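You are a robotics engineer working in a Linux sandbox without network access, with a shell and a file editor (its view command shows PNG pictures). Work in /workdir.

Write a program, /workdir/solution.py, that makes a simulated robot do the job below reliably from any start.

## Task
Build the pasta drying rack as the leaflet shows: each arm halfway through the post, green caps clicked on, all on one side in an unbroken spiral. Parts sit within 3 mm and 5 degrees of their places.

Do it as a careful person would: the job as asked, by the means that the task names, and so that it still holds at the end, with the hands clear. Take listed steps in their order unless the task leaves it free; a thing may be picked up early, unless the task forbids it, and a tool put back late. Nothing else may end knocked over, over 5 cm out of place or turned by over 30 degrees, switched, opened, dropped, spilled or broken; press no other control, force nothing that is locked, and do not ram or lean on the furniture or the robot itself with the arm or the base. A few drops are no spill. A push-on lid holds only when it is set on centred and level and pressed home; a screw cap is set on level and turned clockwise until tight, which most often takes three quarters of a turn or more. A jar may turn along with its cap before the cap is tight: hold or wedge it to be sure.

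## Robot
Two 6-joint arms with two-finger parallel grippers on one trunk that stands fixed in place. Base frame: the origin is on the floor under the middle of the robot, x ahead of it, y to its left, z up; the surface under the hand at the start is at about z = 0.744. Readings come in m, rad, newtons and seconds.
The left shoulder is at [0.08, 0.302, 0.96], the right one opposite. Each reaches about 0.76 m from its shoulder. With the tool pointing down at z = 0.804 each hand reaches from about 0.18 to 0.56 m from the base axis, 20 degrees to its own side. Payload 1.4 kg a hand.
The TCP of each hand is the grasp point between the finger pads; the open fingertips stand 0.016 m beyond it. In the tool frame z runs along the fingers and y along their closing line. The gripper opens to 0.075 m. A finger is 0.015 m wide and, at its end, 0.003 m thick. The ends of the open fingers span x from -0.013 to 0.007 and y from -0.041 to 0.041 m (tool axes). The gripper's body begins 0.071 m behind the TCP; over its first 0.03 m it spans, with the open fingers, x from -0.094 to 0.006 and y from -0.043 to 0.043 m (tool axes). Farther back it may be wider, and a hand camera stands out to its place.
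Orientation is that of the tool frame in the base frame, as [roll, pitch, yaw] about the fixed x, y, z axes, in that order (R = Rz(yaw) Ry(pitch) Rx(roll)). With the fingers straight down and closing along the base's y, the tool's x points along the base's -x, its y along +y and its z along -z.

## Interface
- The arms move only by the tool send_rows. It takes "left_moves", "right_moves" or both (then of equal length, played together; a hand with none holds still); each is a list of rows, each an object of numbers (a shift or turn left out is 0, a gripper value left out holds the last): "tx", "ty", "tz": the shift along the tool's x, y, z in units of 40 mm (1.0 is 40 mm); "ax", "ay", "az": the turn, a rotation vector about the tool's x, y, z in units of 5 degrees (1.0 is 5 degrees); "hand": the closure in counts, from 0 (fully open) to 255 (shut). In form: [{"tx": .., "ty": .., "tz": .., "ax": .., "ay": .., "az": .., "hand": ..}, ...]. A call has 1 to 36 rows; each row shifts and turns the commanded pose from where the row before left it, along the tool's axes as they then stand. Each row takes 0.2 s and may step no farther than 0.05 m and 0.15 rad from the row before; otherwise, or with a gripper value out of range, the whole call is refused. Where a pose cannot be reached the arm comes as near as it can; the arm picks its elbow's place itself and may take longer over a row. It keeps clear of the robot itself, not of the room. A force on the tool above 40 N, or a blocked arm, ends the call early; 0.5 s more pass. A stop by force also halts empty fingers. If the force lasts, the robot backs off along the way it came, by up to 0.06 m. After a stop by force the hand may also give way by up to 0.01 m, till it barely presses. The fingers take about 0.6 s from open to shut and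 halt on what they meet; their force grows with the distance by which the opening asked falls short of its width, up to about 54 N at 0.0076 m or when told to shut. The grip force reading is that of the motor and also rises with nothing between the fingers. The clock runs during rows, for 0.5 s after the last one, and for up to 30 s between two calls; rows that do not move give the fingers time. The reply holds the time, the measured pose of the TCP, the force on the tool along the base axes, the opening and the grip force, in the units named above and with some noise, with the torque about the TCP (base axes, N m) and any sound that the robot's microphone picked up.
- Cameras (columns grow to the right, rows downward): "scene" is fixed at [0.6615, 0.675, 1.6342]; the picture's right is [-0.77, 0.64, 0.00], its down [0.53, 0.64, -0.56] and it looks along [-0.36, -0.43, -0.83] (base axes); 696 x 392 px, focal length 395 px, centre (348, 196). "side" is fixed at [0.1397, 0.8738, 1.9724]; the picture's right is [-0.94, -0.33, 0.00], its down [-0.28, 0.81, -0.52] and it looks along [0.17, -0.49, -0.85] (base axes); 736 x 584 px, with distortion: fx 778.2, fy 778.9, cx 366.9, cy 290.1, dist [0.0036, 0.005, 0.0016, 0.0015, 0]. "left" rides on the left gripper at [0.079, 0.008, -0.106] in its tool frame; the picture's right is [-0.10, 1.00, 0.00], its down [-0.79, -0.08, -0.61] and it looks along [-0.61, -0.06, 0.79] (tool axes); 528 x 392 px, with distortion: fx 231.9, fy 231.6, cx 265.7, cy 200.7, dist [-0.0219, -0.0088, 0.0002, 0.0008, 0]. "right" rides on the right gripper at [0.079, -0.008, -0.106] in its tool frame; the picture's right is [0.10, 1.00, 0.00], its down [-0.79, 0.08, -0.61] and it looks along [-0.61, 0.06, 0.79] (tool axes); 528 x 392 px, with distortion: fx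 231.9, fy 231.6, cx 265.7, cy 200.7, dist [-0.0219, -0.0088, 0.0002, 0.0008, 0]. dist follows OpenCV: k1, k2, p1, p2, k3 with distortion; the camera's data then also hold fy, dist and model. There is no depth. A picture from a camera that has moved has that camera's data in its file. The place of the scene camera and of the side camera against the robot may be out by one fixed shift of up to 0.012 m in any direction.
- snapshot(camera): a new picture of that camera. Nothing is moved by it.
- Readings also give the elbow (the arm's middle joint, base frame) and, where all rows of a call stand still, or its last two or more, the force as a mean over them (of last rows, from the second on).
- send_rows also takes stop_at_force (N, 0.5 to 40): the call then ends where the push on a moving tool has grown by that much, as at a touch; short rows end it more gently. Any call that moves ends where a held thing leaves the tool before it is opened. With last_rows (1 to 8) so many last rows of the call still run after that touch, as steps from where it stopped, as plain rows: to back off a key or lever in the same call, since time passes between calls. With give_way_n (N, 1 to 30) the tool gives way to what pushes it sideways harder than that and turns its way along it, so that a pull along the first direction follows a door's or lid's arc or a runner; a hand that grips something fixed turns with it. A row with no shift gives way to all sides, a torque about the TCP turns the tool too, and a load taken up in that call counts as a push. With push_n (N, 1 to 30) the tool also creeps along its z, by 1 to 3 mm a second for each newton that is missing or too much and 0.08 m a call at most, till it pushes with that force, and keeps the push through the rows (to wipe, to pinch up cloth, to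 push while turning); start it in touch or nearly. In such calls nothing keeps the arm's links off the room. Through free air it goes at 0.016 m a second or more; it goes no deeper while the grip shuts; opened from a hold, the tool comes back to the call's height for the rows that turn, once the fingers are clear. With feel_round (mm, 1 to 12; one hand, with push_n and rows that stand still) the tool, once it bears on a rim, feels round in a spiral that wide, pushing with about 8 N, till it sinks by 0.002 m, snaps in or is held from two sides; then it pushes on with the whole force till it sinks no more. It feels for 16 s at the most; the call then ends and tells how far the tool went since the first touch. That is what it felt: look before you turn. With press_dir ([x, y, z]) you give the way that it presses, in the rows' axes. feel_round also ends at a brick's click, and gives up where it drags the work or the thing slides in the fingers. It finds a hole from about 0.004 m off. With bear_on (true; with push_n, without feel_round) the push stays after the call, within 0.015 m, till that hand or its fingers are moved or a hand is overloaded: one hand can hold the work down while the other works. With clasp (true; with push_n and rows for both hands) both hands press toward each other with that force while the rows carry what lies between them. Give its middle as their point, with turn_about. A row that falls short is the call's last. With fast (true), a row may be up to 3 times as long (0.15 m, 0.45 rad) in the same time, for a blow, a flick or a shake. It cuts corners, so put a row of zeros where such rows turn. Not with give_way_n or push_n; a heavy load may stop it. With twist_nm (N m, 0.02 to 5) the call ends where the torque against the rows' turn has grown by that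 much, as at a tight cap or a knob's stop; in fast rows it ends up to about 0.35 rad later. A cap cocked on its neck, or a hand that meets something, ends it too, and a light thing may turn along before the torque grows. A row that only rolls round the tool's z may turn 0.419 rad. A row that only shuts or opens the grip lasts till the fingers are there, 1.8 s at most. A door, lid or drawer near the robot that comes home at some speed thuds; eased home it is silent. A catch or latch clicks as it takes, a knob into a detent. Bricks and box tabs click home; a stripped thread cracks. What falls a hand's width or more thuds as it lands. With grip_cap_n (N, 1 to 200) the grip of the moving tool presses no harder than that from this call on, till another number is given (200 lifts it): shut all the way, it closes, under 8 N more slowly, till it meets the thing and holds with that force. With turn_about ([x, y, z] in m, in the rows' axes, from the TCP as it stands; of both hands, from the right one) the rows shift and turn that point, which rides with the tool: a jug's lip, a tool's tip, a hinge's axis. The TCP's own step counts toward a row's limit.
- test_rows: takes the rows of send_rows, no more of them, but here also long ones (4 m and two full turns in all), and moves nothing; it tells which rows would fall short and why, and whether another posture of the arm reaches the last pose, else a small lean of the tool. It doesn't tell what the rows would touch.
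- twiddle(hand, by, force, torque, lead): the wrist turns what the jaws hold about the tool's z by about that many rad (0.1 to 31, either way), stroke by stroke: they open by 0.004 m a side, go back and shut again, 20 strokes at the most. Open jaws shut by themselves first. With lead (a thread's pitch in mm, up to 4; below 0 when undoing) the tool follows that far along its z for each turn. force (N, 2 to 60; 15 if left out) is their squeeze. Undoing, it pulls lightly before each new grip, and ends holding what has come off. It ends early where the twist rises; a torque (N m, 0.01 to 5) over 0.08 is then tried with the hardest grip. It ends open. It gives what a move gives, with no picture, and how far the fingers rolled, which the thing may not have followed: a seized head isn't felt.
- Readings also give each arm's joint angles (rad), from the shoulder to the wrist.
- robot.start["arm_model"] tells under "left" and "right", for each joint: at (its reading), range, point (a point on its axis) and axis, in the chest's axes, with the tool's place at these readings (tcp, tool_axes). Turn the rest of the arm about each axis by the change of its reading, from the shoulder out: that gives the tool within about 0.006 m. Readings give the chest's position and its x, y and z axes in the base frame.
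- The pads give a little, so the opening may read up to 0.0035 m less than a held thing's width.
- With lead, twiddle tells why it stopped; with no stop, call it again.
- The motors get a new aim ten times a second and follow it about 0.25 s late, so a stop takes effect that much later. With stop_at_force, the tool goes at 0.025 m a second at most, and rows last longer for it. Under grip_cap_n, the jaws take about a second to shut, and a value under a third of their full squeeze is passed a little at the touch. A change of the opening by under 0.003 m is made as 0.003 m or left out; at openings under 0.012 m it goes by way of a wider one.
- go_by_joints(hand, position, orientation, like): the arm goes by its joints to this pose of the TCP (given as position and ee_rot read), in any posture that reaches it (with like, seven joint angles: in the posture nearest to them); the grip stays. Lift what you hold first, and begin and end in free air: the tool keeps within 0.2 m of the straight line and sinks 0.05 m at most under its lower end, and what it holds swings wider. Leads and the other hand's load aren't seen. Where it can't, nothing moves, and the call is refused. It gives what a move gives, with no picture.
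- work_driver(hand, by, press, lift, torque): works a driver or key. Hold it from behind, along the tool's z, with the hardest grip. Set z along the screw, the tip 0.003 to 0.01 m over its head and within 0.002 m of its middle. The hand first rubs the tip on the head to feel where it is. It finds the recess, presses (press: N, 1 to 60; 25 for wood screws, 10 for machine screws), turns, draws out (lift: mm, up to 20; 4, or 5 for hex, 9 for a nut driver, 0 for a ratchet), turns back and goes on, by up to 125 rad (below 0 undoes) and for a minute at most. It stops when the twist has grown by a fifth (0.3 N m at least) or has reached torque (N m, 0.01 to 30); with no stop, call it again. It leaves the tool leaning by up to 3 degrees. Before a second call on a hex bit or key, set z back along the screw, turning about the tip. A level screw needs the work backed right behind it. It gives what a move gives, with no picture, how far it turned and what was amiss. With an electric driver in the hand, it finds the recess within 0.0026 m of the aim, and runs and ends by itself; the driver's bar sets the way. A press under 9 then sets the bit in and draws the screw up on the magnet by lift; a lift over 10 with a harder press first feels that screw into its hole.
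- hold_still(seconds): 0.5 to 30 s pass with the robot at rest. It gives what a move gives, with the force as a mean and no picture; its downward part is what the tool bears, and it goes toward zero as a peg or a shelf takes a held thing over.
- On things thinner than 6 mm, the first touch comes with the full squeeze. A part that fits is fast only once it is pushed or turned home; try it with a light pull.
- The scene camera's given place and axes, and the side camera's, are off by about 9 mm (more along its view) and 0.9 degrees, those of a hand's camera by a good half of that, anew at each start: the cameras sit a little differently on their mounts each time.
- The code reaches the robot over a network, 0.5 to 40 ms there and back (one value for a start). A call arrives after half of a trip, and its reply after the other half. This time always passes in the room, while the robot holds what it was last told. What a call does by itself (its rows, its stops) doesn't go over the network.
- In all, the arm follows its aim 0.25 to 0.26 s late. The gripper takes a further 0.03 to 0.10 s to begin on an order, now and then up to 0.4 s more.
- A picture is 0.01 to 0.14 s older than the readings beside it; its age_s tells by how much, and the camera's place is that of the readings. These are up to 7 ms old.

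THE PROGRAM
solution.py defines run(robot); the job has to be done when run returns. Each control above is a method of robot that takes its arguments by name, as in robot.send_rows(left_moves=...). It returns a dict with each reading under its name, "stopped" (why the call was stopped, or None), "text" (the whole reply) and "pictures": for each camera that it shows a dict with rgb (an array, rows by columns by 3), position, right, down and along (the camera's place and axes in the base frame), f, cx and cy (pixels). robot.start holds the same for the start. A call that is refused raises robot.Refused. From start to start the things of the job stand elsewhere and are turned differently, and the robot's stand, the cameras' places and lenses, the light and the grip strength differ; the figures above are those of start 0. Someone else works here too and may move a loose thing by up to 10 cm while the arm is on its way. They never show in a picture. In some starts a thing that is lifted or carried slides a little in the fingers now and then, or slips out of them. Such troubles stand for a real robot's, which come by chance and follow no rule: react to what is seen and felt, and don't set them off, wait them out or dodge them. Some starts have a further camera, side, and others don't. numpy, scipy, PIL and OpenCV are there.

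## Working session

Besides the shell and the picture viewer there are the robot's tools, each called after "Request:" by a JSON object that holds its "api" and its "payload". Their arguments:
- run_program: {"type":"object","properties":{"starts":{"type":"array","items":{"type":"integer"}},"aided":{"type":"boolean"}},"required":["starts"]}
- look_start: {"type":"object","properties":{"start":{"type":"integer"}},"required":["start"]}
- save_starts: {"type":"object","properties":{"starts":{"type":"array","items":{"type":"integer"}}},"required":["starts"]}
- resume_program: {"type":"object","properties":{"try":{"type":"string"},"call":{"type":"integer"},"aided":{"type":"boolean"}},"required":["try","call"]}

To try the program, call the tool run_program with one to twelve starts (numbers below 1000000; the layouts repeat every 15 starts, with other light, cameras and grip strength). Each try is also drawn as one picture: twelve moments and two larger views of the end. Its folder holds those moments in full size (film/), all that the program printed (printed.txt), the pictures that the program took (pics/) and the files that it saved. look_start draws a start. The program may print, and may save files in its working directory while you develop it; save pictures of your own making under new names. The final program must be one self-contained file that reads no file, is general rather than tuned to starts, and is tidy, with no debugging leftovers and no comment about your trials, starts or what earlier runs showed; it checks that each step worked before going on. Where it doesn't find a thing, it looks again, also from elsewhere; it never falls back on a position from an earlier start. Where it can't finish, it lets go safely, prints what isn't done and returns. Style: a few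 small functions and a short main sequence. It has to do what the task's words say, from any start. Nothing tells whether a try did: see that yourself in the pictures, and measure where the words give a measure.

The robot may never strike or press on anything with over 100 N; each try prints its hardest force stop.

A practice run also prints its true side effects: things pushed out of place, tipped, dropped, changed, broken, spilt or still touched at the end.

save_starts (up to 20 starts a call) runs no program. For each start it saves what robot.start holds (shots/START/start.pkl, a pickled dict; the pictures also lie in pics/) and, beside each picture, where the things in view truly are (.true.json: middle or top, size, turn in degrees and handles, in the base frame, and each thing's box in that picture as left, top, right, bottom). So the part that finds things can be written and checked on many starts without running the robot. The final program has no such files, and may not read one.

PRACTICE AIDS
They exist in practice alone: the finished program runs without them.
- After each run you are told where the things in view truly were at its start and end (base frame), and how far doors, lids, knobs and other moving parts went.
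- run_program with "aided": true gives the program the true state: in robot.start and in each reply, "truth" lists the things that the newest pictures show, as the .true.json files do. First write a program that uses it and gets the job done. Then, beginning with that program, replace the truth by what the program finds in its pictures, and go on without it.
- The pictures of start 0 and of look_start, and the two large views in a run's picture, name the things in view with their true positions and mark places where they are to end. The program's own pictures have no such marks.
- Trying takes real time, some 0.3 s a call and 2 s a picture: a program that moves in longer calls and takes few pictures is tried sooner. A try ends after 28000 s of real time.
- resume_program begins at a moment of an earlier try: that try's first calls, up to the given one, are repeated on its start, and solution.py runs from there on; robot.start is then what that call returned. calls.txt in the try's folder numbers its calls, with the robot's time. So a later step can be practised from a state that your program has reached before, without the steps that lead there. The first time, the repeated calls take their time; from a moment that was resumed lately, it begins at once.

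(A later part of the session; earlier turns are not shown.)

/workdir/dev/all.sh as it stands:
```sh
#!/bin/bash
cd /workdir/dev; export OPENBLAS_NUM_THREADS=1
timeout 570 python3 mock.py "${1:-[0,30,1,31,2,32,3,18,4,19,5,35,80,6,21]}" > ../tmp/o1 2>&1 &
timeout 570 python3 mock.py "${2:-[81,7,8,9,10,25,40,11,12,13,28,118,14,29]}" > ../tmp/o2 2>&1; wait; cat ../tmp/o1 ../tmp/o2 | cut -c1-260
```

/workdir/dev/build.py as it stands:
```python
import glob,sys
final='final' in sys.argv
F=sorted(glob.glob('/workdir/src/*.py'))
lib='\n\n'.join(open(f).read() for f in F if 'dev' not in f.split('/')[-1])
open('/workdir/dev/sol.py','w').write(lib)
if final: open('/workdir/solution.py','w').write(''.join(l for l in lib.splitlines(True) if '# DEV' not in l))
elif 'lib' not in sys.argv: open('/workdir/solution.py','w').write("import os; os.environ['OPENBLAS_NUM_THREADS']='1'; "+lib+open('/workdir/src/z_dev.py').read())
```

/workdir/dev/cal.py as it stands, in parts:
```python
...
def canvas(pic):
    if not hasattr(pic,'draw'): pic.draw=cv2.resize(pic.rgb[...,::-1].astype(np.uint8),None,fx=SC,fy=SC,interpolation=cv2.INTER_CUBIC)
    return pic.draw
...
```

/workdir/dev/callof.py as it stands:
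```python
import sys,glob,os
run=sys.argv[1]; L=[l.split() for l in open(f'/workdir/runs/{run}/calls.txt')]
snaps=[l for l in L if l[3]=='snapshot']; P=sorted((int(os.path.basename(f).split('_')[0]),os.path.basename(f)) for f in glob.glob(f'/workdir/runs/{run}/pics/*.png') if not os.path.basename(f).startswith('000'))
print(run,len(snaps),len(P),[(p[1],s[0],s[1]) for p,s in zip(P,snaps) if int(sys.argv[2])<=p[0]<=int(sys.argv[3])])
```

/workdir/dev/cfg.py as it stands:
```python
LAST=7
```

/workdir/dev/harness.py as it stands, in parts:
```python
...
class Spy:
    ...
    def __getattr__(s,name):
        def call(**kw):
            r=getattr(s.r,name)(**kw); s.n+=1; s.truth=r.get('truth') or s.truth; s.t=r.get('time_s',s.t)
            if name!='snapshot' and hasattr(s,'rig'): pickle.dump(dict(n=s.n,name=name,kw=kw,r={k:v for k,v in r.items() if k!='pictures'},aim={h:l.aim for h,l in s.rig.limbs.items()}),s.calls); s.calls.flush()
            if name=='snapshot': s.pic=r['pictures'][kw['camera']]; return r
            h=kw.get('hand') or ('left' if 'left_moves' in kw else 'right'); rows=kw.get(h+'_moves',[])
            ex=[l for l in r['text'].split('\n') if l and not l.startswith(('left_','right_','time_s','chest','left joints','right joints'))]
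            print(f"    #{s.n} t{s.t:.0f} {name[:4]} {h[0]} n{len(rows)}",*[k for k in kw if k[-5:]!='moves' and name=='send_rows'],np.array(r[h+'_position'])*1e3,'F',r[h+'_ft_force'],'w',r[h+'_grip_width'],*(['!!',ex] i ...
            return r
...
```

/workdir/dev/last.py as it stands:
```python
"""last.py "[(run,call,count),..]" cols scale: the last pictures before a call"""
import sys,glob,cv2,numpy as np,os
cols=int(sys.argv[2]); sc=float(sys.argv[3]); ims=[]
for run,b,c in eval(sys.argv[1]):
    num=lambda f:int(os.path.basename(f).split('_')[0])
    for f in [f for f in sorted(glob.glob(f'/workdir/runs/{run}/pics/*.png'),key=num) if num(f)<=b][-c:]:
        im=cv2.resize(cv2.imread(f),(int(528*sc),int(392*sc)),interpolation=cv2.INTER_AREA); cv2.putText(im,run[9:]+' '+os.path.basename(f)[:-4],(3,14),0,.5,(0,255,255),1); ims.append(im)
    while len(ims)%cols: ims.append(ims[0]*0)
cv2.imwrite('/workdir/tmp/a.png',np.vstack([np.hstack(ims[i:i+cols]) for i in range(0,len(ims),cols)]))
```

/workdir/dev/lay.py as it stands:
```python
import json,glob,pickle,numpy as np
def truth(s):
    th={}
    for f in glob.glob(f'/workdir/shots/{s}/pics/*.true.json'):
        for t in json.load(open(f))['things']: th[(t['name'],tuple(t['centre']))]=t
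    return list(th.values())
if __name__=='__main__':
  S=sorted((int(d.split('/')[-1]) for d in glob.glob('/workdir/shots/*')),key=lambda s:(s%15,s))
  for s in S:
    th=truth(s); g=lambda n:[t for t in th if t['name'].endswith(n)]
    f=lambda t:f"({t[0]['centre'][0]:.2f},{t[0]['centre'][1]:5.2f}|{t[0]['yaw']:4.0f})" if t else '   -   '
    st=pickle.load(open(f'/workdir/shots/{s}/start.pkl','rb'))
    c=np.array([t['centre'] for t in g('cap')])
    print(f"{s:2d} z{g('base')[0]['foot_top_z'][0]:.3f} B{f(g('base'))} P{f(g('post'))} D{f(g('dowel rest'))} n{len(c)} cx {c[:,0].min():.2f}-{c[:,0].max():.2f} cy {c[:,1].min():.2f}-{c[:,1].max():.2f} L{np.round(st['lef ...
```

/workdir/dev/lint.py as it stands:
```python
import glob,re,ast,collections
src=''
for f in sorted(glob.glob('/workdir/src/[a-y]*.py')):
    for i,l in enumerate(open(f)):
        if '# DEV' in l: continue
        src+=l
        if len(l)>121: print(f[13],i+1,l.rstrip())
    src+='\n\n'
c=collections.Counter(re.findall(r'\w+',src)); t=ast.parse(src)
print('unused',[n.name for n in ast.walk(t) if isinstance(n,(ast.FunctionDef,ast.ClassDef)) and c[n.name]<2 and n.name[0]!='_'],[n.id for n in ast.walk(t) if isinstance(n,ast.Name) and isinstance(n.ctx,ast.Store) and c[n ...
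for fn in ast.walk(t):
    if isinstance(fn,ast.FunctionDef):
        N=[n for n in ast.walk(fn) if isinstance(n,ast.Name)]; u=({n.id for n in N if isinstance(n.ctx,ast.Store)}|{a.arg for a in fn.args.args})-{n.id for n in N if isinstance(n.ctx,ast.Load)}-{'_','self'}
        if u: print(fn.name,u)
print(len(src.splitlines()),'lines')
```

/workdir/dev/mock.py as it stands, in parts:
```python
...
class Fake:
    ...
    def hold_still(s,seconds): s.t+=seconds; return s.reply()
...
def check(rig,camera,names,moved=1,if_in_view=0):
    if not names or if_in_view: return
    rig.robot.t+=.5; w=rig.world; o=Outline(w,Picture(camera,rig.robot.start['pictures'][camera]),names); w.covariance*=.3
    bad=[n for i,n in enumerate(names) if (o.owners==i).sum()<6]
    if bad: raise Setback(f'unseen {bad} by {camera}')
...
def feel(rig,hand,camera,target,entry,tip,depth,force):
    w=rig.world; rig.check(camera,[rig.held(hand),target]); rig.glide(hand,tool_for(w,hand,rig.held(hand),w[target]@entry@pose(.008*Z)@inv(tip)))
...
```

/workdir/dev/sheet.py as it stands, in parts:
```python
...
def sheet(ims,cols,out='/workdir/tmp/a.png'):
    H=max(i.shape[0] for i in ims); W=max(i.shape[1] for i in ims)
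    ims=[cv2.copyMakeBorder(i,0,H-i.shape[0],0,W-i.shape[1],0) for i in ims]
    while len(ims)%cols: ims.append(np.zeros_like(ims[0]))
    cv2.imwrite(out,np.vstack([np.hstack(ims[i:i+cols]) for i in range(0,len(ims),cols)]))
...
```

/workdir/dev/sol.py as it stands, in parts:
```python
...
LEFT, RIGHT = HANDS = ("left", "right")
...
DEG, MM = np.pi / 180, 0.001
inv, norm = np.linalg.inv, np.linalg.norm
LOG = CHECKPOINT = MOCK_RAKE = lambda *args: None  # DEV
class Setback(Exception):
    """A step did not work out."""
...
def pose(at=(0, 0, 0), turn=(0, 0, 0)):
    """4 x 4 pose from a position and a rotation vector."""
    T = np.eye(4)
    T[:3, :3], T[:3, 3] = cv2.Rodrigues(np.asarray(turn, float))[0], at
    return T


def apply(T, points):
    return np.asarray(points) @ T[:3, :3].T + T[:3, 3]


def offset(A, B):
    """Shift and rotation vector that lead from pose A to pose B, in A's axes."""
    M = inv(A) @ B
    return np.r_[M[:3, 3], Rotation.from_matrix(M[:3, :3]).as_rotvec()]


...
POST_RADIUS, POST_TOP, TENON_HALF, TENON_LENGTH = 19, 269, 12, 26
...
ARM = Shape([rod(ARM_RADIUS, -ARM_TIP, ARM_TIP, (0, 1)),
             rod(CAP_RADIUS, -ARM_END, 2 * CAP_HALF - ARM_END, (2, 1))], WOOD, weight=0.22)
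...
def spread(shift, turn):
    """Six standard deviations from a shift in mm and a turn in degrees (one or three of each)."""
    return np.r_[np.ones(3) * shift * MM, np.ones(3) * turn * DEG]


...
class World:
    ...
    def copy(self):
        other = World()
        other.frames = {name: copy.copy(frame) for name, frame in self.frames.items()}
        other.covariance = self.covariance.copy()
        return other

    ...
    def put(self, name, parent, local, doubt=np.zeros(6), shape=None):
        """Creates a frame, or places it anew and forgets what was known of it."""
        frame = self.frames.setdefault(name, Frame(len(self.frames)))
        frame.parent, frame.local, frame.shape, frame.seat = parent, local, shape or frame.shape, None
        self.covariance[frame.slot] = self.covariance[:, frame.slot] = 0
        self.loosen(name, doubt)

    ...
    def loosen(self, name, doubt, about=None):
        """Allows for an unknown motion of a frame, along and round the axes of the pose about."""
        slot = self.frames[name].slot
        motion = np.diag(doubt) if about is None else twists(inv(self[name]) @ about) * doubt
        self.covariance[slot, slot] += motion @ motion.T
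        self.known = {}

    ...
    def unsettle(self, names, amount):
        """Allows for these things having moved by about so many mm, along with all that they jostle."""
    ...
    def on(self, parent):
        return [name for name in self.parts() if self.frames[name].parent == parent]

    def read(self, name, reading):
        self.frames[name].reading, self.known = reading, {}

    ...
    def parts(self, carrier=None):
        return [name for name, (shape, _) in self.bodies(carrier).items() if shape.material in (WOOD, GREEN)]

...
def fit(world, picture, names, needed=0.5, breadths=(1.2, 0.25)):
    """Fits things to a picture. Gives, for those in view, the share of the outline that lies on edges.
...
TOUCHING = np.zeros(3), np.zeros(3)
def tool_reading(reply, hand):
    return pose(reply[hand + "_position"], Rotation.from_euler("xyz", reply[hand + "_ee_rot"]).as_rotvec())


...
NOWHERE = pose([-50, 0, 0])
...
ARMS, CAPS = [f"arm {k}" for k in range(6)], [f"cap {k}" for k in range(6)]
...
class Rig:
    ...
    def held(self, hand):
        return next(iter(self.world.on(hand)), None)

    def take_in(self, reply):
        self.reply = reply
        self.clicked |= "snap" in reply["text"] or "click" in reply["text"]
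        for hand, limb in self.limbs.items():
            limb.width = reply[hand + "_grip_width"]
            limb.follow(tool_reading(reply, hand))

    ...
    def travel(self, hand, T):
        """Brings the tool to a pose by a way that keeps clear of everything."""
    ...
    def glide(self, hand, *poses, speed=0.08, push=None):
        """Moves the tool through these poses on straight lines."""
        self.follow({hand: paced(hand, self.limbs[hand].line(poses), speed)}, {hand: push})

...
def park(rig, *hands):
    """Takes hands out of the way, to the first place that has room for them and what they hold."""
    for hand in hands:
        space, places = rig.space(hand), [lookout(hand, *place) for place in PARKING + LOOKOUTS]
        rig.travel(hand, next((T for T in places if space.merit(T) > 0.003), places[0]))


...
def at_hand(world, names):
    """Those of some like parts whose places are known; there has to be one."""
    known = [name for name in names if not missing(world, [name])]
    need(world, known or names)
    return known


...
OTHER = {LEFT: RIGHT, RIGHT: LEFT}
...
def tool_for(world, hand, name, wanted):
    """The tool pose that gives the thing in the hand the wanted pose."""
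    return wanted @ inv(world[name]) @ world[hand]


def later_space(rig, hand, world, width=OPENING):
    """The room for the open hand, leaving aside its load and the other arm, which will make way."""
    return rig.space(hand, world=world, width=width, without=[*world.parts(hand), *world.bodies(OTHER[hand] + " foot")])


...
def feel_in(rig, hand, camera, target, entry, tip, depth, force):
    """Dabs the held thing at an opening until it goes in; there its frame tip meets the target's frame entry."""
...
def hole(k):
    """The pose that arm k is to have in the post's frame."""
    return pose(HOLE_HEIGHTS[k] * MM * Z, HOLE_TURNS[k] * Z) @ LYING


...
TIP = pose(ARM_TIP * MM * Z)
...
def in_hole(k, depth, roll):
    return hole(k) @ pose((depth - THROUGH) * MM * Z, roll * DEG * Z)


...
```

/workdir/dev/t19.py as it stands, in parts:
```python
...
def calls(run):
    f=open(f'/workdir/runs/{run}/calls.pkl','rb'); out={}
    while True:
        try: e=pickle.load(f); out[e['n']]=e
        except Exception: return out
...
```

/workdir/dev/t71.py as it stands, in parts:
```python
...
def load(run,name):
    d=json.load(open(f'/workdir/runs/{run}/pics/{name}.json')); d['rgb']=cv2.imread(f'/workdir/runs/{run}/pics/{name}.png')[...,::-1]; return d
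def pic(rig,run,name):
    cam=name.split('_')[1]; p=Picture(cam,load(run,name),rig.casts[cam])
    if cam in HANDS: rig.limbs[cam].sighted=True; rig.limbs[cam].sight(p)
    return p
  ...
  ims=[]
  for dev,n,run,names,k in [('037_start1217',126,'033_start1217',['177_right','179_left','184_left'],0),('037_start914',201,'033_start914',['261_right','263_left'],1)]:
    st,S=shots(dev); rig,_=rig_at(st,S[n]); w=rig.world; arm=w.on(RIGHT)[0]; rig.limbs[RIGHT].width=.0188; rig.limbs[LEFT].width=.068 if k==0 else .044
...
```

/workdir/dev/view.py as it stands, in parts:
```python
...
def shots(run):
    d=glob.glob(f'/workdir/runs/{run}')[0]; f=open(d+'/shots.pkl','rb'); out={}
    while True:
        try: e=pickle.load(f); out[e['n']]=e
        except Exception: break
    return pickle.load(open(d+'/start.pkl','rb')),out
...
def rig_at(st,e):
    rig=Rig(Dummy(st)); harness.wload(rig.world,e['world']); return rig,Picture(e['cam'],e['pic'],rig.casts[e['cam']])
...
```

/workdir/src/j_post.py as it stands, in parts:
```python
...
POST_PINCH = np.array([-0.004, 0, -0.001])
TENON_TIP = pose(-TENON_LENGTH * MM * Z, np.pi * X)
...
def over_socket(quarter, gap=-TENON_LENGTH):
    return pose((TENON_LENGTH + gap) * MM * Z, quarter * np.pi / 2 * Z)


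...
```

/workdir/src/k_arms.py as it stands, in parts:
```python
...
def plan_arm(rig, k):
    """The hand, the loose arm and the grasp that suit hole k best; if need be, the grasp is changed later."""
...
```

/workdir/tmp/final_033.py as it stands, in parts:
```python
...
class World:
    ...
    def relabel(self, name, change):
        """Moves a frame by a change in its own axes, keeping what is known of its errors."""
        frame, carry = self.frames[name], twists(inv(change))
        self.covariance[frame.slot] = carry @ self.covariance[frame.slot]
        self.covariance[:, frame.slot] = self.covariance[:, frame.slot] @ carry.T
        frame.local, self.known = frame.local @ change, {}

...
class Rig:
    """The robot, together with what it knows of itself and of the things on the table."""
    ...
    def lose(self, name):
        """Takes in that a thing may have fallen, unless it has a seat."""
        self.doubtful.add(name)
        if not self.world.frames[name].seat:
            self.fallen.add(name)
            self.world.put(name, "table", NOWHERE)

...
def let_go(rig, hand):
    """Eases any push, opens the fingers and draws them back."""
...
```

View /workdir/tmp/a.png

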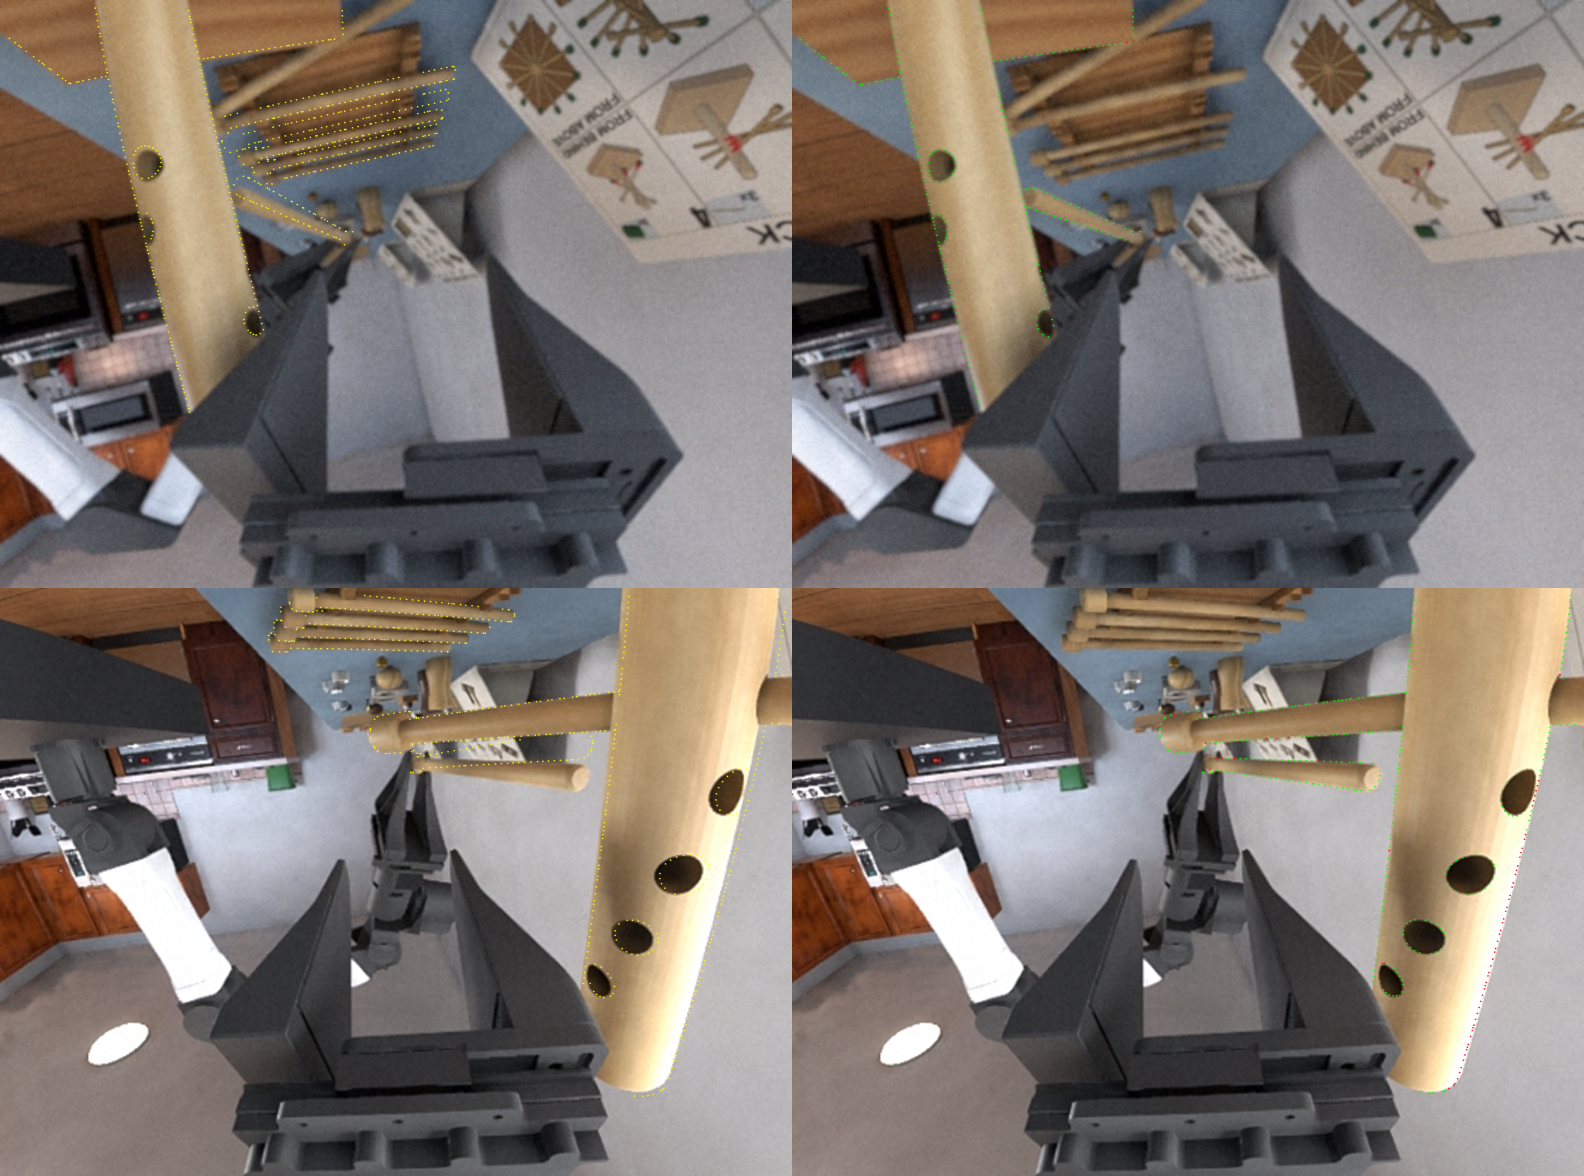

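```bash
cd /workdir/dev && cat > t72.py <<'E'
from t71 import *
ims=[]
for dev,n,run,names,k in [('037_start1217',126,'033_start1217',[('177_right',0),('179_left',.2),('184_left',.2),('187_left',.5),('193_left',3),('195_left',1.5),('204_left',3)],0),('037_start914',201,'033_start914',[('261_right',0),('263_left',.2),('267_left',.2),('270_left',.5),('277_left',3),('279_left',1.5),('286_left',3),('289_left',1.5),('295_left',3),('297_left',1.5),('303_left',3),('305_left',1.5),('311_left',3),('313_left',1.5),('318_left',3),('320_left',1.5)],1)]:
    st,S=shots(dev); rig,_=rig_at(st,S[n]); w=rig.world; arm=w.on(RIGHT)[0]; rig.limbs[RIGHT].width=.0188; rig.limbs[LEFT].width=.068 if k==0 else .044
    w.unsettle(['post'],3)
    for name,a in names:
        p=pic(rig,run,name); w.unsettle(['post'],a)
        if name in('187_left','270_left'): w.put(arm,'table',NOWHERE)
        with contextlib.redirect_stdout(None): sh=fit(w,p,['base','post']+w.on('post'))
        print(name,{a:int(100*b) for a,b in sh.items()},(w['post']@hole(k))[:3,3]/MM,w['base'][:3,3]/MM)
        if name in('184_left','187_left','193_left','195_left','270_left','277_left','279_left','313_left'): ims.append(cv2.resize(canvas(p)[:800,300:1050],None,fx=.53,fy=.53,interpolation=cv2.INTER_AREA))
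sheet(ims,4)
E
python3 t72.py
```

```text
177_right {'base': 78, 'post': 100} [515.4  36.3 902.5] [515.   36.2 780.3]
179_left {'base': 96, 'post': 98} [515.5  34.8 902.8] [515.7  35.3 780.4]
184_left {'base': 61, 'post': 74} [515.9  36.3 902.5] [515.7  37.7 780.5]
187_left {'base': 2, 'post': 65} [515.5  34.7 903. ] [515.5  36.2 780.4]
193_left {'base': 60, 'post': 81} [520.5  40.2 902.8] [525.4  36.8 780.5]
195_left {'base': 75, 'post': 80} [522.2  35.6 902.8] [527.   36.6 780.5]
204_left {'base': 76, 'post': 80} [521.   40.1 902.6] [527.4  36.8 780.4]
261_right {'base': 96, 'post': 60} [486.7  13.5 925.1] [486.8  14.4 779.1]
263_left {'post': 74, 'arm 0': 96} [486.   12.5 925.4] [485.3  13.9 779.1]
267_left {'base': 100, 'post': 77, 'arm 0': 97} [486.2  12.1 925.5] [485.5  13.4 779.2]
270_left {'base': 100, 'post': 87, 'arm 0': 97} [486.9  11.5 925.2] [485.6  13.1 779.2]
277_left {'base': 100, 'post': 83, 'arm 0': 96} [489.4  18.9 925.5] [485.7  13.4 779.2]
279_left {'base': 100, 'post': 88, 'arm 0': 97} [488.5  11.9 925. ] [485.4  13.4 779.2]
286_left {'base': 100, 'post': 83, 'arm 0': 95} [489.8  19.1 925.5] [485.4  13.7 779.2]
289_left {'base': 100, 'post': 89, 'arm 0': 97} [488.3  11.9 925. ] [485.3  13.6 779.2]
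295_left {'base': 100, 'post': 83, 'arm 0': 95} [489.7  19.3 925.4] [485.5  14.  779.2]
297_left {'base': 100, 'post': 89, 'arm 0': 96} [487.9  13.3 925. ] [485.1  13.9 779.2]
303_left {'base': 100, 'post': 82, 'arm 0': 97} [489.7  19.3 925.4] [485.4  14.1 779.2]
305_left {'base': 100, 'post': 89, 'arm 0': 96} [488.5  12.4 924.9] [485.2  14.  779.2]
311_left {'base': 100, 'post': 82, 'arm 0': 97} [489.9  19.3 925.3] [485.4  14.3 779.2]
313_left {'base': 100, 'post': 92, 'arm 0': 97} [488.5  13.7 925. ] [485.1  14.2 779.2]
318_left {'base': 100, 'post': 86, 'arm 0': 96} [489.7  19.2 925.3] [485.3  14.4 779.2]
320_left {'base': 100, 'post': 88, 'arm 0': 97} [488.5  12.3 924.8] [485.2  14.3 779.2]
```

View /workdir/tmp/a.png

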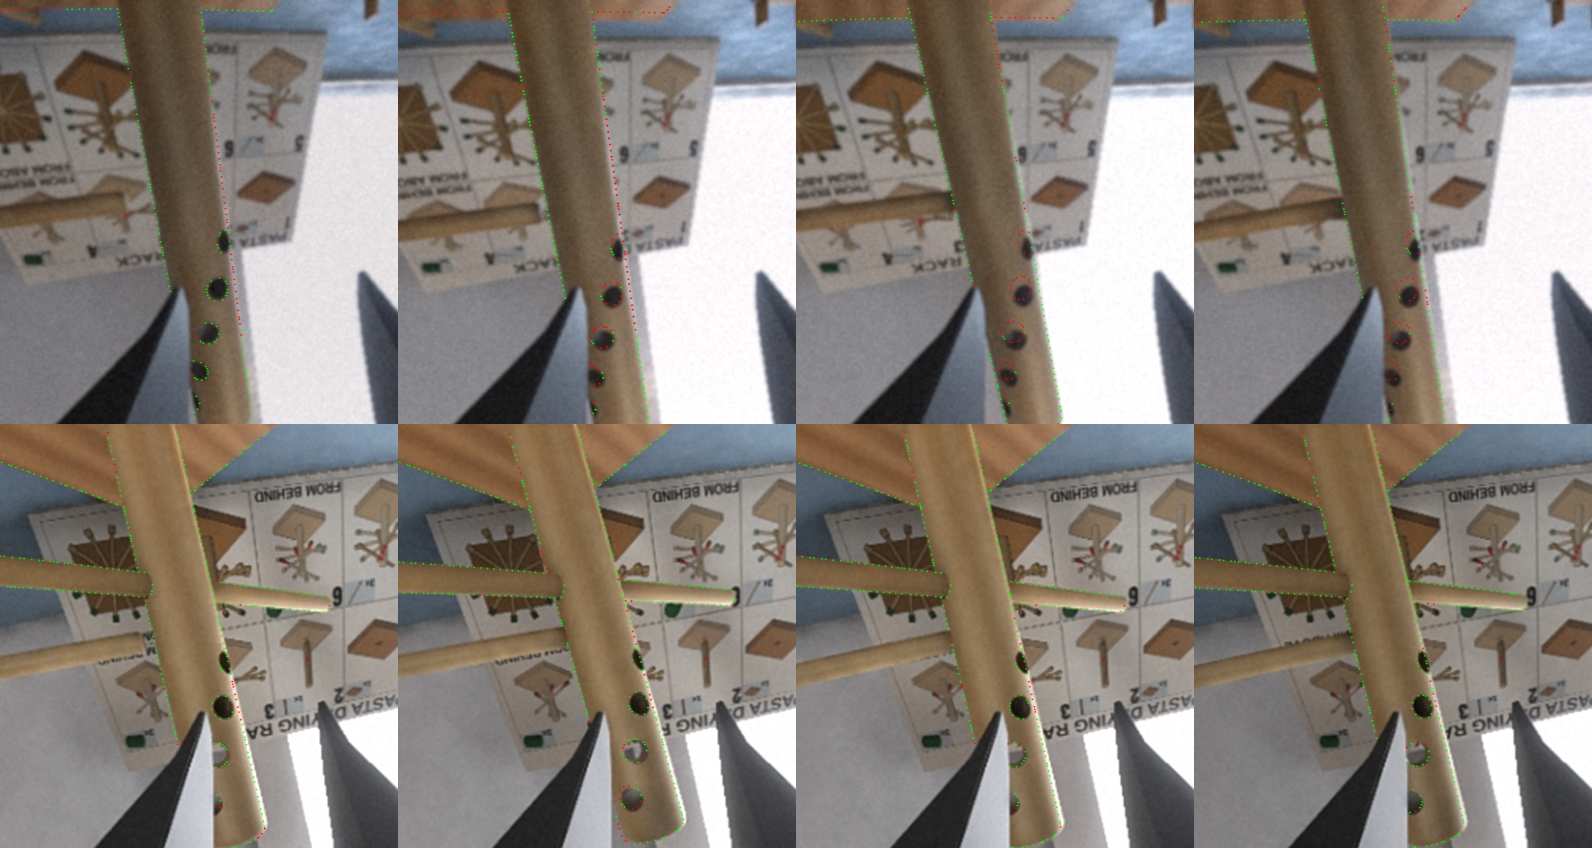

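```bash
cd /workdir/dev && cat > t73.py <<'E'
from t71 import *
for n in ('184_left','187_left','193_left'):
    d=load('033_start1217',n); print(n,np.array(d['position'])*1e3,np.array(d['along'])*1e3,d.get('age_s'))
print([l.strip() for l in open('/workdir/runs/033_start1217/calls.txt')][150:158])
# over all runs: how far does a hand's camera move after its first picture, with no command of its own?
out=[]
for d in sorted(glob.glob('/workdir/runs/03[01]_*')):
    f=open(d+'/calls.pkl','rb'); C=[]
    while True:
        try: C.append(pickle.load(f))
        except Exception: break
    for a,b in zip(C,C[1:]):
        for h in HANDS:
            if h+'_moves' in a['kw'] and h+'_moves' not in b['kw'] and b['name']=='send_rows' and b['n']>a['n']+1 and a['r'][h+'_grip_width']>.04:
                o=offset(tool_reading(a['r'],h),tool_reading(b['r'],h)); out.append([norm(o[:3])/MM,norm(o[3:])/DEG,len(a['kw'][h+'_moves'])])
out=np.array(out); np.set_printoptions(precision=2); print(len(out),np.percentile(out[:,:2],[50,90,99,100],axis=0).T); print(out[np.argsort(-out[:,1])[:10]].T)
E
python3 t73.py
```

```text
184_left [303.2  -7.4 895.8] [874.5 330.8 354.6] 0.134
187_left [302.6  -6.7 895.6] [875.5 330.2 353. ] 0.111
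193_left [302.6  -6.7 895.6] [875.5 330.1 353. ] 0.13
['151 225.5 s snapshot', '152 226.8 s send_rows', '153 235.4 s send_rows', '154 236.7 s send_rows', '155 236.7 s snapshot', '156 237.6 s send_rows', '157 238.3 s send_rows', '158 238.4 s snapshot']
1123 [[0.22 0.96 1.84 3.42]
 [0.06 0.18 0.32 0.7 ]]
[[ 2.35  2.    1.22  3.42  2.    1.98  1.49  1.14  1.36  2.16]
 [ 0.7   0.63  0.5   0.45  0.43  0.41  0.4   0.35  0.35  0.33]
 [ 3.   17.   19.   27.    6.   17.   12.   17.   15.   22.  ]]
```

```bash
cd /workdir && sed -n '/^def seat_post/,/^def mount_post/p' src/j_post.py; sed -n '/^def press_cap/,/^$/p;' src/l_caps.py; sed -n 45,95p src/l_caps.py; grep -n "def snapshot\|def go_by_joints\|def send_rows\|def reply\|def check\|Rig\.\w* *=" dev/mock.py
```

```text
def seat_post(rig, hand, quarters):
    world, room, watcher = rig.world, later_space(rig, hand, rig.world, POST_OPENING), OTHER[hand]
    grasp = inv(world["post"]) @ world[hand]
    headings = {quarter: hole_heading(world["base"] @ over_socket(quarter), 0) for quarter in quarters}
    options = [(0.005 * abs(wrap(headings[quarter] - HANDY_HEADING, np.pi)), quarter) for quarter in quarters]
    quarter = best_of(options, lambda option: room.merit(*seating_poses(world, grasp, option)), "seat the post", 0.025)

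    def tool(gap):
        return tool_for(world, hand, "post", world["base"] @ over_socket(quarter, gap))

    bring(rig, hand, raised(world["base"] @ over_socket(quarter, 0), 0.025))
    way = rig.space(hand).swept(*seating_poses(world, inv(world["post"]) @ world[hand], quarter))
    views = rig.cross_views(watcher, "post", [apply(TENON_TIP, 0.015 * Z)], pitches=(22, 35, 50), reserved=way)
    for view, gap in zip(views, (10, 6)):
        rig.travel(watcher, view)
        rig.check(watcher, ["base", "post"], 0.3)
        rig.glide(hand, tool(gap))
    feel_in(rig, hand, watcher, "base", over_socket(quarter, 0) @ TENON_TIP, TENON_TIP, depth=3, force=2.5)
    for force in (10, 18, 25):
        for share in (0, 1, 0):
            rig.glide(hand, tool(-TENON_LENGTH), speed=0.04, push=(apply(world[hand], POST_PINCH), -share * force * Z))
        rig.check(watcher, ["base", "post"])
        LOG('post miss', offset(world["base"] @ over_socket(quarter), world["post"]) / spread(1, 1))  # DEV
        if offset(world["base"], world["post"])[2] < 0.0035:
            stand_post(world, quarter)
            return let_go(rig, hand)
    raise Setback("the post did not go home")


def mount_post(rig):
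def press_cap(rig, arm):
    """Presses the cap in the left hand onto an arm, which the right hand holds against it, until it clicks."""
    world, cap, room = rig.world, rig.held(LEFT), later_space(rig, LEFT, rig.world)
    grasp = inv(world[cap]) @ world[LEFT]
    roll = best_roll(room, functools.partial(capping_poses, world[arm], grasp), "put on " + cap)

    caps = at_hand(world, loose_caps(world))
    options = [(cost, (cap, grasp)) for cap in caps for cost, grasp in cap_grasps(world, cap)]
    return best_of(options, merit, "take a cap", 0.015)


def squeeze(rig, arm, force):
    """Both hands push toward each other along an arm."""
    tip, along = (rig.world[arm] @ TIP)[:3, 3], rig.world[arm][:3, 2]
    rig.follow({hand: [limb.wanted] * 3 for hand, limb in rig.limbs.items()},
               {hand: (tip, -SIDE[hand] * force * along) for hand in HANDS})


def press_cap(rig, arm):
    """Presses the cap in the left hand onto an arm, which the right hand holds against it, until it clicks."""
    world, cap, room = rig.world, rig.held(LEFT), later_space(rig, LEFT, rig.world)
    grasp = inv(world[cap]) @ world[LEFT]
    roll = best_roll(room, functools.partial(capping_poses, world[arm], grasp), "put on " + cap)

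    def tool(depth):
        return tool_for(world, LEFT, cap, world[arm] @ on_tip(depth, roll))

    rig.travel(LEFT, tool(-30))
    hold_end(rig, RIGHT, arm, HEAD)
    world.attach(arm, RIGHT)
    world.loosen(arm, spread(0.7, (0.4, 0.4, 0)))
    rig.check(LEFT, [cap], 3)
    rig.check(RIGHT, [])
    rig.glide(LEFT, tool(-12))
    CHECKPOINT(rig, f'cap{arm[-1]}_lined')  # DEV
    rig.clicked = False
    feel_in(rig, LEFT, LEFT, arm, on_tip(0, roll) @ MOUTH, MOUTH, depth=10, force=0.5)
    rig.glide(LEFT, tool(CAP_DEPTH), push=TOUCHING)
    before = {hand: world[hand][:3, 3] for hand in HANDS}
    for force in range(6, 43, 6):
        if not rig.clicked and all(norm(world[hand][:3, 3] - before[hand]) < 0.018 for hand in HANDS):
            squeeze(rig, arm, force)
            LOG('  squeeze', force, offset(world[arm], world[cap])[:3] / MM, rig.reply['left_ft_force'], rig.reply['right_ft_force'])  # DEV
    squeeze(rig, arm, 0)
    if not rig.clicked:
        raise Setback(cap + " did not click on")
    world.put(cap, arm, on_tip(CAP_DEPTH, 0))
    world.seat(cap, arm, on_tip(CAP_DEPTH, 0), PLAY_ON_ARM)
    let_go(rig, LEFT)
    rig.check(LEFT, [cap], 3)
    centre_and_let_go(rig, RIGHT, arm, moved=2)


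# ---------------------------------------------------------------- bringing the caps to hand

CAP_PLACE, CAP_REACH = np.array([0.52, 0.36]), 0.6

10:    def reply(s,text=''):
15:    def go_by_joints(s,hand,position,orientation,**k): s.aim[hand]=link_poses(FOOT[hand],s.q[hand])[-1]; return s.reply()
17:    def send_rows(s,**kw):
39:def check(rig,camera,names,moved=1,if_in_view=0):
52:    Rig.check=check; Rig.grip=grip; sol.feel_in=feel; Limb.strain=lambda *a:0; Rig.picture=lambda *a:0; sol.TRIES=1; sol.slid_to_fit=slid
```

```bash
cd /workdir && sed -n 36,56p dev/mock.py | cut -c1-220; dev/e <<'E'
sub('g', '''        self.spot, self.clicked, self.setbacks, self.doubtful, self.fallen = None, False, 0, set(), set()
''', '''        self.spot, self.setbacks, self.doubtful, self.fallen = None, 0, set(), set()
        self.clicked, self.at_rest = False, True
''')
sub('g', '''    def take_in(self, reply):
        self.reply = reply
''', '''    def take_in(self, reply, at_rest=False):
        self.reply, self.at_rest = reply, at_rest
''')
sub('g', '''    def picture(self, camera):
''', '''    def picture(self, camera):
        """A new picture; as it is older than its readings, the arms first have to come to rest."""
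        if not self.at_rest:
            self.take_in(self.robot.hold_still(seconds=0.5), at_rest=True)
''')
sub('i', '''def feel_in(rig, hand, camera, target, entry, tip, depth, force):
    """Dabs the held thing at an opening until it goes in; there its frame tip meets the target's frame entry."""
    world, name = rig.world, rig.held(hand)
''', '''def feel_in(rig, hand, target, entry, tip, depth, force, views=()):
    """Dabs the held thing at an opening until it goes in; there its frame tip meets the target's frame entry.

    Given cross views, the other hand watches; as a miss rocks the target, it keeps going back to the first view."""
    world, name, camera = rig.world, rig.held(hand), OTHER[hand] if views else hand
''')
sub('i', '''        rig.limbs[hand].refuge = tool(-25)
        rig.glide(hand, tool(-5))
        rig.check(camera, [name, target], 1.5 if attempt else 0.5)
''', '''        rig.limbs[hand].refuge, moved = tool(-25), 1.5 if attempt else 0.5
        for view, gap in zip(() if attempt % 2 else views, (25, 12)):
            rig.glide(hand, tool(-gap))
            rig.travel(camera, view)
            rig.check(camera, [name, target], moved)
            moved = 0.3
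        rig.glide(hand, tool(-5))
        rig.check(camera, [name, target], moved)
''')
sub('j', '''    for view, gap in zip(views, (10, 6)):
        rig.travel(watcher, view)
        rig.check(watcher, ["base", "post"], 0.3)
        rig.glide(hand, tool(gap))
    feel_in(rig, hand, watcher, "base", over_socket(quarter, 0) @ TENON_TIP, TENON_TIP, depth=3, force=2.5)
''', '''    feel_in(rig, hand, "base", over_socket(quarter, 0) @ TENON_TIP, TENON_TIP, depth=3, force=2.5, views=views)
''')
sub('j', '''
    def tool(gap):
        return tool_for(world, hand, "post", world["base"] @ over_socket(quarter, gap))

''', '')
sub('j', '''            rig.glide(hand, tool(-TENON_LENGTH), speed=0.04, push=(apply(world[hand], POST_PINCH), -share * force * Z))
''', '''            home = tool_for(world, hand, "post", world["base"] @ over_socket(quarter))
            rig.glide(hand, home, speed=0.04, push=(apply(world[hand], POST_PINCH), -share * force * Z))
''')
sub('i', '''        if norm(offset(world[hand], tool_for(world, hand, name, wanted)) / spread(15, 7)) < 1:
            return
''', '''        if norm(offset(world[hand], tool_for(world, hand, name, wanted)) / spread(15, 7)) < 1:
            return rig.glide(hand, tool_for(world, hand, name, wanted))
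''')
sub('l', 'feel_in(rig, LEFT, LEFT, arm,', 'feel_in(rig, LEFT, arm,')
sub('k', '''    for view, depth in zip(views, (-12, -8)):
        rig.travel(LEFT, view)
        rig.check(LEFT, ["post", arm], 0.2)
        rig.glide(RIGHT, tool(depth))
    feel_in(rig, RIGHT, LEFT, "post", in_hole(k, 0.5, roll) @ TIP, TIP, depth=11, force=0.5)
    rig.glide(RIGHT, tool(28), speed=0.05, push=TOUCHING)
    rig.check(LEFT, ["post", arm], 2)
    if norm(offset(world["post"] @ in_hole(k, 28, roll) @ TIP, world[arm] @ TIP)[:3]) > 0.012:
        raise Setback(arm + " is stuck in the mouth of its hole")
''', '''    feel_in(rig, RIGHT, "post", in_hole(k, 0.5, roll) @ TIP, TIP, depth=11, force=0.5, views=views)
    rig.glide(RIGHT, tool_for(world, RIGHT, arm, world["post"] @ in_hole(k, 28, roll)), speed=0.05, push=TOUCHING)
    rig.check(LEFT, ["post", arm], 2)
    for seen in (world, seen_from_above(rig, arm)):
        LOG('  entered', offset(seen["post"] @ in_hole(k, 28, 0) @ TIP, seen[arm] @ TIP)[:3] / MM)  # DEV
        if norm(offset(seen["post"] @ in_hole(k, 28, roll) @ TIP, seen[arm] @ TIP)[:3]) > 0.012:
            raise Setback(arm + " did not go into its hole")
''')
sub('k', '''
    def tool(depth):
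        return tool_for(world, RIGHT, arm, world["post"] @ in_hole(k, depth, roll))

    park(rig, LEFT)
''', '''    park(rig, LEFT)
''')
sub('k', '''def thread_arm(rig, k):
''', '''def seen_from_above(rig, arm):
    """The world as the scene camera has it, if the held arm may have glanced off to one side of the post."""
    picture, seen = rig.picture("scene"), rig.world.copy()
    seen.unsettle(["post"], 6)
    seen.loosen(arm, spread(0, 3 * Z), about=pose(seen[RIGHT][:3, 3]))
    fit(seen, picture, [*seen.parts("base"), arm], needed=0.6)
    return seen


def thread_arm(rig, k):
''')
E
grep -n "def over_socket" -A3 src/j_post.py; grep -n "def racks_ground" -A6 src/*.py; grep -n "bring(" src/*.py
```

```text
    if w['arm 0'][0,2]<0: w.put('arm rest','table',w.frames['arm rest'].local@pose(turn=np.pi*Z)); print('flipped',end=' ')
    rig.terrain.bare|=grown(footprint(w.bodies('table').values()),.045); rig.terrain.add(w,Picture('scene',st['pictures']['scene'],rig.casts['scene']))
    rig.doubtful=set(); return rig
def check(rig,camera,names,moved=1,if_in_view=0):
    if not names or if_in_view: return
    rig.robot.t+=.5; w=rig.world; o=Outline(w,Picture(camera,rig.robot.start['pictures'][camera]),names); w.covariance*=.3
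    bad=[n for i,n in enumerate(names) if (o.owners==i).sum()<6]
    if bad: raise Setback(f'unseen {bad} by {camera}')
grip0=Rig.grip
def grip(rig,hand,width):
    grip0(rig,hand,width or (.038 if rig.limbs[hand].width>.06 else .02)); rig.limbs[hand].shut=width==0; return rig.limbs[hand].width
def feel(rig,hand,camera,target,entry,tip,depth,force):
    w=rig.world; rig.check(camera,[rig.held(hand),target]); rig.glide(hand,tool_for(w,hand,rig.held(hand),w[target]@entry@pose(.008*Z)@inv(tip)))
def slid(w,p,n,a):
    w=w.copy(); w.loosen(n,spread(1,0)); return 1,w
def patch():
    Rig.check=check; Rig.grip=grip; sol.feel_in=feel; Limb.strain=lambda *a:0; Rig.picture=lambda *a:0; sol.TRIES=1; sol.slid_to_fit=slid
    keep={}
    def mr(rig,cap,d):
        keep.update({c:rig.world.frames[c].local for c in awkward_caps(rig)}); keep[cap]=pose(d)@keep[cap]
    def sv(rig,*a,**k):
19:def over_socket(quarter, gap=-TENON_LENGTH):
20-    return pose((TENON_LENGTH + gap) * MM * Z, quarter * np.pi / 2 * Z)
21-
22-
src/j_post.py:159:def racks_ground(rig):
src/j_post.py-160-    """The cells that the base slides over, and those that the finished rack screens from the left arm."""
src/j_post.py-161-    way = hull(footprint([(BASE, pose([*share * (rig.spot - rig.world["base"][:2, 3]), 0]) @ rig.world["base"])
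src/j_post.py-162-                          for share in (0, 1)]))
src/j_post.py-163-    rays, rack = GRID - FOOT[LEFT][:2, 3], rig.spot - FOOT[LEFT][:2, 3]
src/j_post.py-164-    nearest = unit(rays) * np.clip(unit(rays) @ rack, 0, norm(rays, axis=2))[..., None]
src/j_post.py-165-    return grown(way, 0.025) | (norm(nearest - rack, axis=2) < 0.19)
src/i_handling.py:109:def bring(rig, hand, wanted):
src/i_handling.py:243:    bring(rig, hand, raised(place))
src/j_post.py:111:    bring(rig, hand, raised(world["base"] @ over_socket(quarter, 0), 0.025))
src/k_arms.py:293:    bring(rig, RIGHT, world["post"] @ in_hole(k, -25, roll))
```

```bash
cd /workdir && dev/e <<'E'
sub('i', '''            return rig.glide(hand, tool_for(world, hand, name, wanted))
''', '''            return
''')
sub('i', '''        rig.limbs[hand].refuge, moved = tool(-25), 1.5 if attempt else 0.5
        for view, gap in zip(() if attempt % 2 else views, (25, 12)):
            rig.glide(hand, tool(-gap))
            rig.travel(camera, view)
            rig.check(camera, [name, target], moved)
            moved = 0.3
        rig.glide(hand, tool(-5))
        rig.check(camera, [name, target], moved)
''', '''        rig.limbs[hand].refuge, fresh_views = tool(-25), () if attempt % 2 else views
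        for view, moved, gap in zip(fresh_views, (1.5, 0.2), (12, 8)):
            rig.travel(camera, view)
            rig.check(camera, [name, target], moved)
            rig.glide(hand, tool(-gap))
        rig.glide(hand, tool(-5))
        rig.check(camera, [name, target], 1.5 if attempt and not fresh_views else 0.5)
''')
sub('i', '''        if reached[2] > 3.5 * MM and norm(reached[:2]) < 6 * MM:
            return
''', '''        if reached[2] > 3.5 * MM and norm(reached[:2]) < 6 * MM:
            return
        rig.glide(hand, tool(-25 if views and attempt % 2 else -5))
''')
sub('i', '''    Given cross views, the other hand watches; as a miss rocks the target, it keeps going back to the first view."""''',
'''    Given cross views, the other hand watches; as a miss rocks the target, it takes both anew after every second."""''')
cut('k', '''def plan_arm(rig, k):''', '''    later_merit = functools.cache''', '''def plan_arm(rig, k):
    """The hand, the loose arm and the grasp for hole k; arms that lie in the rack's way come first."""
    world = rig.world
    loose = sorted(at_hand(world, [arm for arm in ARMS if arm not in rig.threaded.values()]),
                   key=lambda arm: (arm in world.on("arm rest"), norm(world[arm][:2, 3] - rig.spot)))
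    for arm in loose:
        if arm in world.on("table") and norm(apply(inv(world["base"]) @ world[arm], ARM.points), axis=1).min() < 0.15:
            with contextlib.suppress(NoWay):
                return best_hold(rig, k, [arm])
    return best_hold(rig, k, loose)


def best_hold(rig, k, loose):
    """The hand, the one of these arms and the grasp that suit hole k best; if need be, the grasp is changed later."""
    world, spaces = rig.world, {hand: later_space(rig, hand, rig.world) for hand in HANDS}
''')
E
sed -n '/^def plan_arm/,/def grasp/p' src/k_arms.py; python3 - <<'E'
import re
s=open('/workdir/dev/mock.py').read()
s=s.replace('''def feel(rig,hand,camera,target,entry,tip,depth,force):
    w=rig.world; rig.check''','''def feel(rig,hand,target,entry,tip,depth,force,views=()):
    camera=OTHER[hand] if views else hand
    for v in views: rig.travel(camera,v); rig.check(camera,[rig.held(hand),target])
    w=rig.world; rig.check''').replace('sol.slid_to_fit=slid','sol.slid_to_fit=slid; sol.seen_from_above=lambda rig,arm:rig.world')
open('/workdir/dev/mock.py','w').write(s)
E
python3 dev/lint.py; bash dev/all.sh "[2]" "[13]"; cat dev/cfg_drop.py
```

```text
def plan_arm(rig, k):
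    """The hand, the loose arm and the grasp for hole k; arms that lie in the rack's way come first."""
    world = rig.world
    loose = sorted(at_hand(world, [arm for arm in ARMS if arm not in rig.threaded.values()]),
                   key=lambda arm: (arm in world.on("arm rest"), norm(world[arm][:2, 3] - rig.spot)))
    for arm in loose:
        if arm in world.on("table") and norm(apply(inv(world["base"]) @ world[arm], ARM.points), axis=1).min() < 0.15:
            with contextlib.suppress(NoWay):
                return best_hold(rig, k, [arm])
    return best_hold(rig, k, loose)


def best_hold(rig, k, loose):
    """The hand, the one of these arms and the grasp that suit hole k best; if need be, the grasp is changed later."""
    world, spaces = rig.world, {hand: later_space(rig, hand, rig.world) for hand in HANDS}
    later_merit = functools.cache(lambda *hold: threading_merit(world, spaces[RIGHT], loose[0], k, rod_grasp(*hold, 0)))

    def grasp(arm, along, pitch):
unused ['run'] []
2710 lines
2 OK t 873 n 412 cpu 52 [515  30  15 195] [(0, 106)] [-59, 40, -130, -93, 40] rake 0 over [] moved 3 low []
13 OK t 824 n 388 cpu 51 [455 180  12 200] [(0, 68)] [-21, 41, -130, -46, 40] rake 0 over [] moved 1 low []
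import numpy as np
LAST=11
def setup(G,rig,spy,S):
    globals().update({k:v for k,v in G.items() if k[:2]!='__'})
    rng=np.random.default_rng(S); send0=Rig.send; pick0=G['pick']; plan={}; left={'post':S%2,'arm':2,'cap':3}
    def send(self,rows):
        for h in list(plan):
            n=self.held(h)
            if n and h in rows and len(rows[h])>3:
                plan[h]-=1
                if plan[h]==0:
                    del plan[h]; r=rows[h]; i=min(int(rng.uniform(.3,1)*len(r)),14); r[:]=(r+[{}]*3)[:i+3]
                    for k in range(i,len(r)): r[k]=dict(r[k],hand=255*(1-(self.limbs[h].width+.008)/.075))
                    r+=[{'hand':255}]*3; print('DROP',n,'at',i)
        send0(self,rows)
    def pick(rig,hand,name,grasp):
        k=name.split()[0]
        if left[k] and rng.random()<.7: left[k]-=1; plan[hand]=1 if rng.random()<.5 else 2
        pick0(rig,hand,name,grasp)
    Rig.send=send; G['pick']=pick
```

```bash
cd /workdir && cat > dev/cfg_miss.py <<'E'
import numpy as np
LAST=8
def setup(G,rig,spy,S):
    globals().update({k:v for k,v in G.items() if k[:2]!='__'})
    feel0=G['feel_in']; check0=Rig.check; side=1 if S%2 else -1; todo=['miss','drop',None,'miss'] if S%4<2 else ['miss',None,'drop']; blind=[0]
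    def check(self,*a,**k):
        if blind[0]: blind[0]-=1; return
        return check0(self,*a,**k)
    def feel(rig,hand,target,entry,tip,depth,force,views=()):
        mode=todo.pop(0) if todo and target=='post' else None
        if not mode: return feel0(rig,hand,target,entry,tip,depth,force,views)
        w=rig.world; name=rig.held(hand)
        for v in views: rig.travel(LEFT,v); rig.check(LEFT,[name,target],1)
        tool=lambda d:tool_for(w,hand,name,w[target]@entry@pose(d*MM*Z)@inv(tip))
        shift=inv(w['base'])@pose(side*(.02 if mode=='miss' else .027)*np.cross(w[name][:3,2],Z))@w['base']; w.relabel('base',shift); print('INJECT',mode,side)
        rig.limbs[hand].refuge=tool(-25); rig.glide(hand,tool(-25)); rig.glide(hand,tool(11),push=TOUCHING)
        if mode=='miss': blind[0]=1; return
        rig.glide(hand,tool(145),push=TOUCHING); let_go(rig,hand); w.relabel('base',inv(shift)); rig.lose(name); raise Setback('injected drop')
    Rig.check=check; G['feel_in']=feel
E
cp dev/cfg_miss.py dev/cfg.py; python3 - <<'E'
s=open('/workdir/dev/harness.py').read()
s=s.replace("""            h=kw.get('hand') or""","""            if name=='hold_still' and not r['stopped']: return r
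            h=kw.get('hand') or""")
open('/workdir/dev/harness.py','w').write(s)
E
python3 dev/build.py
```

```text
(no output)
```

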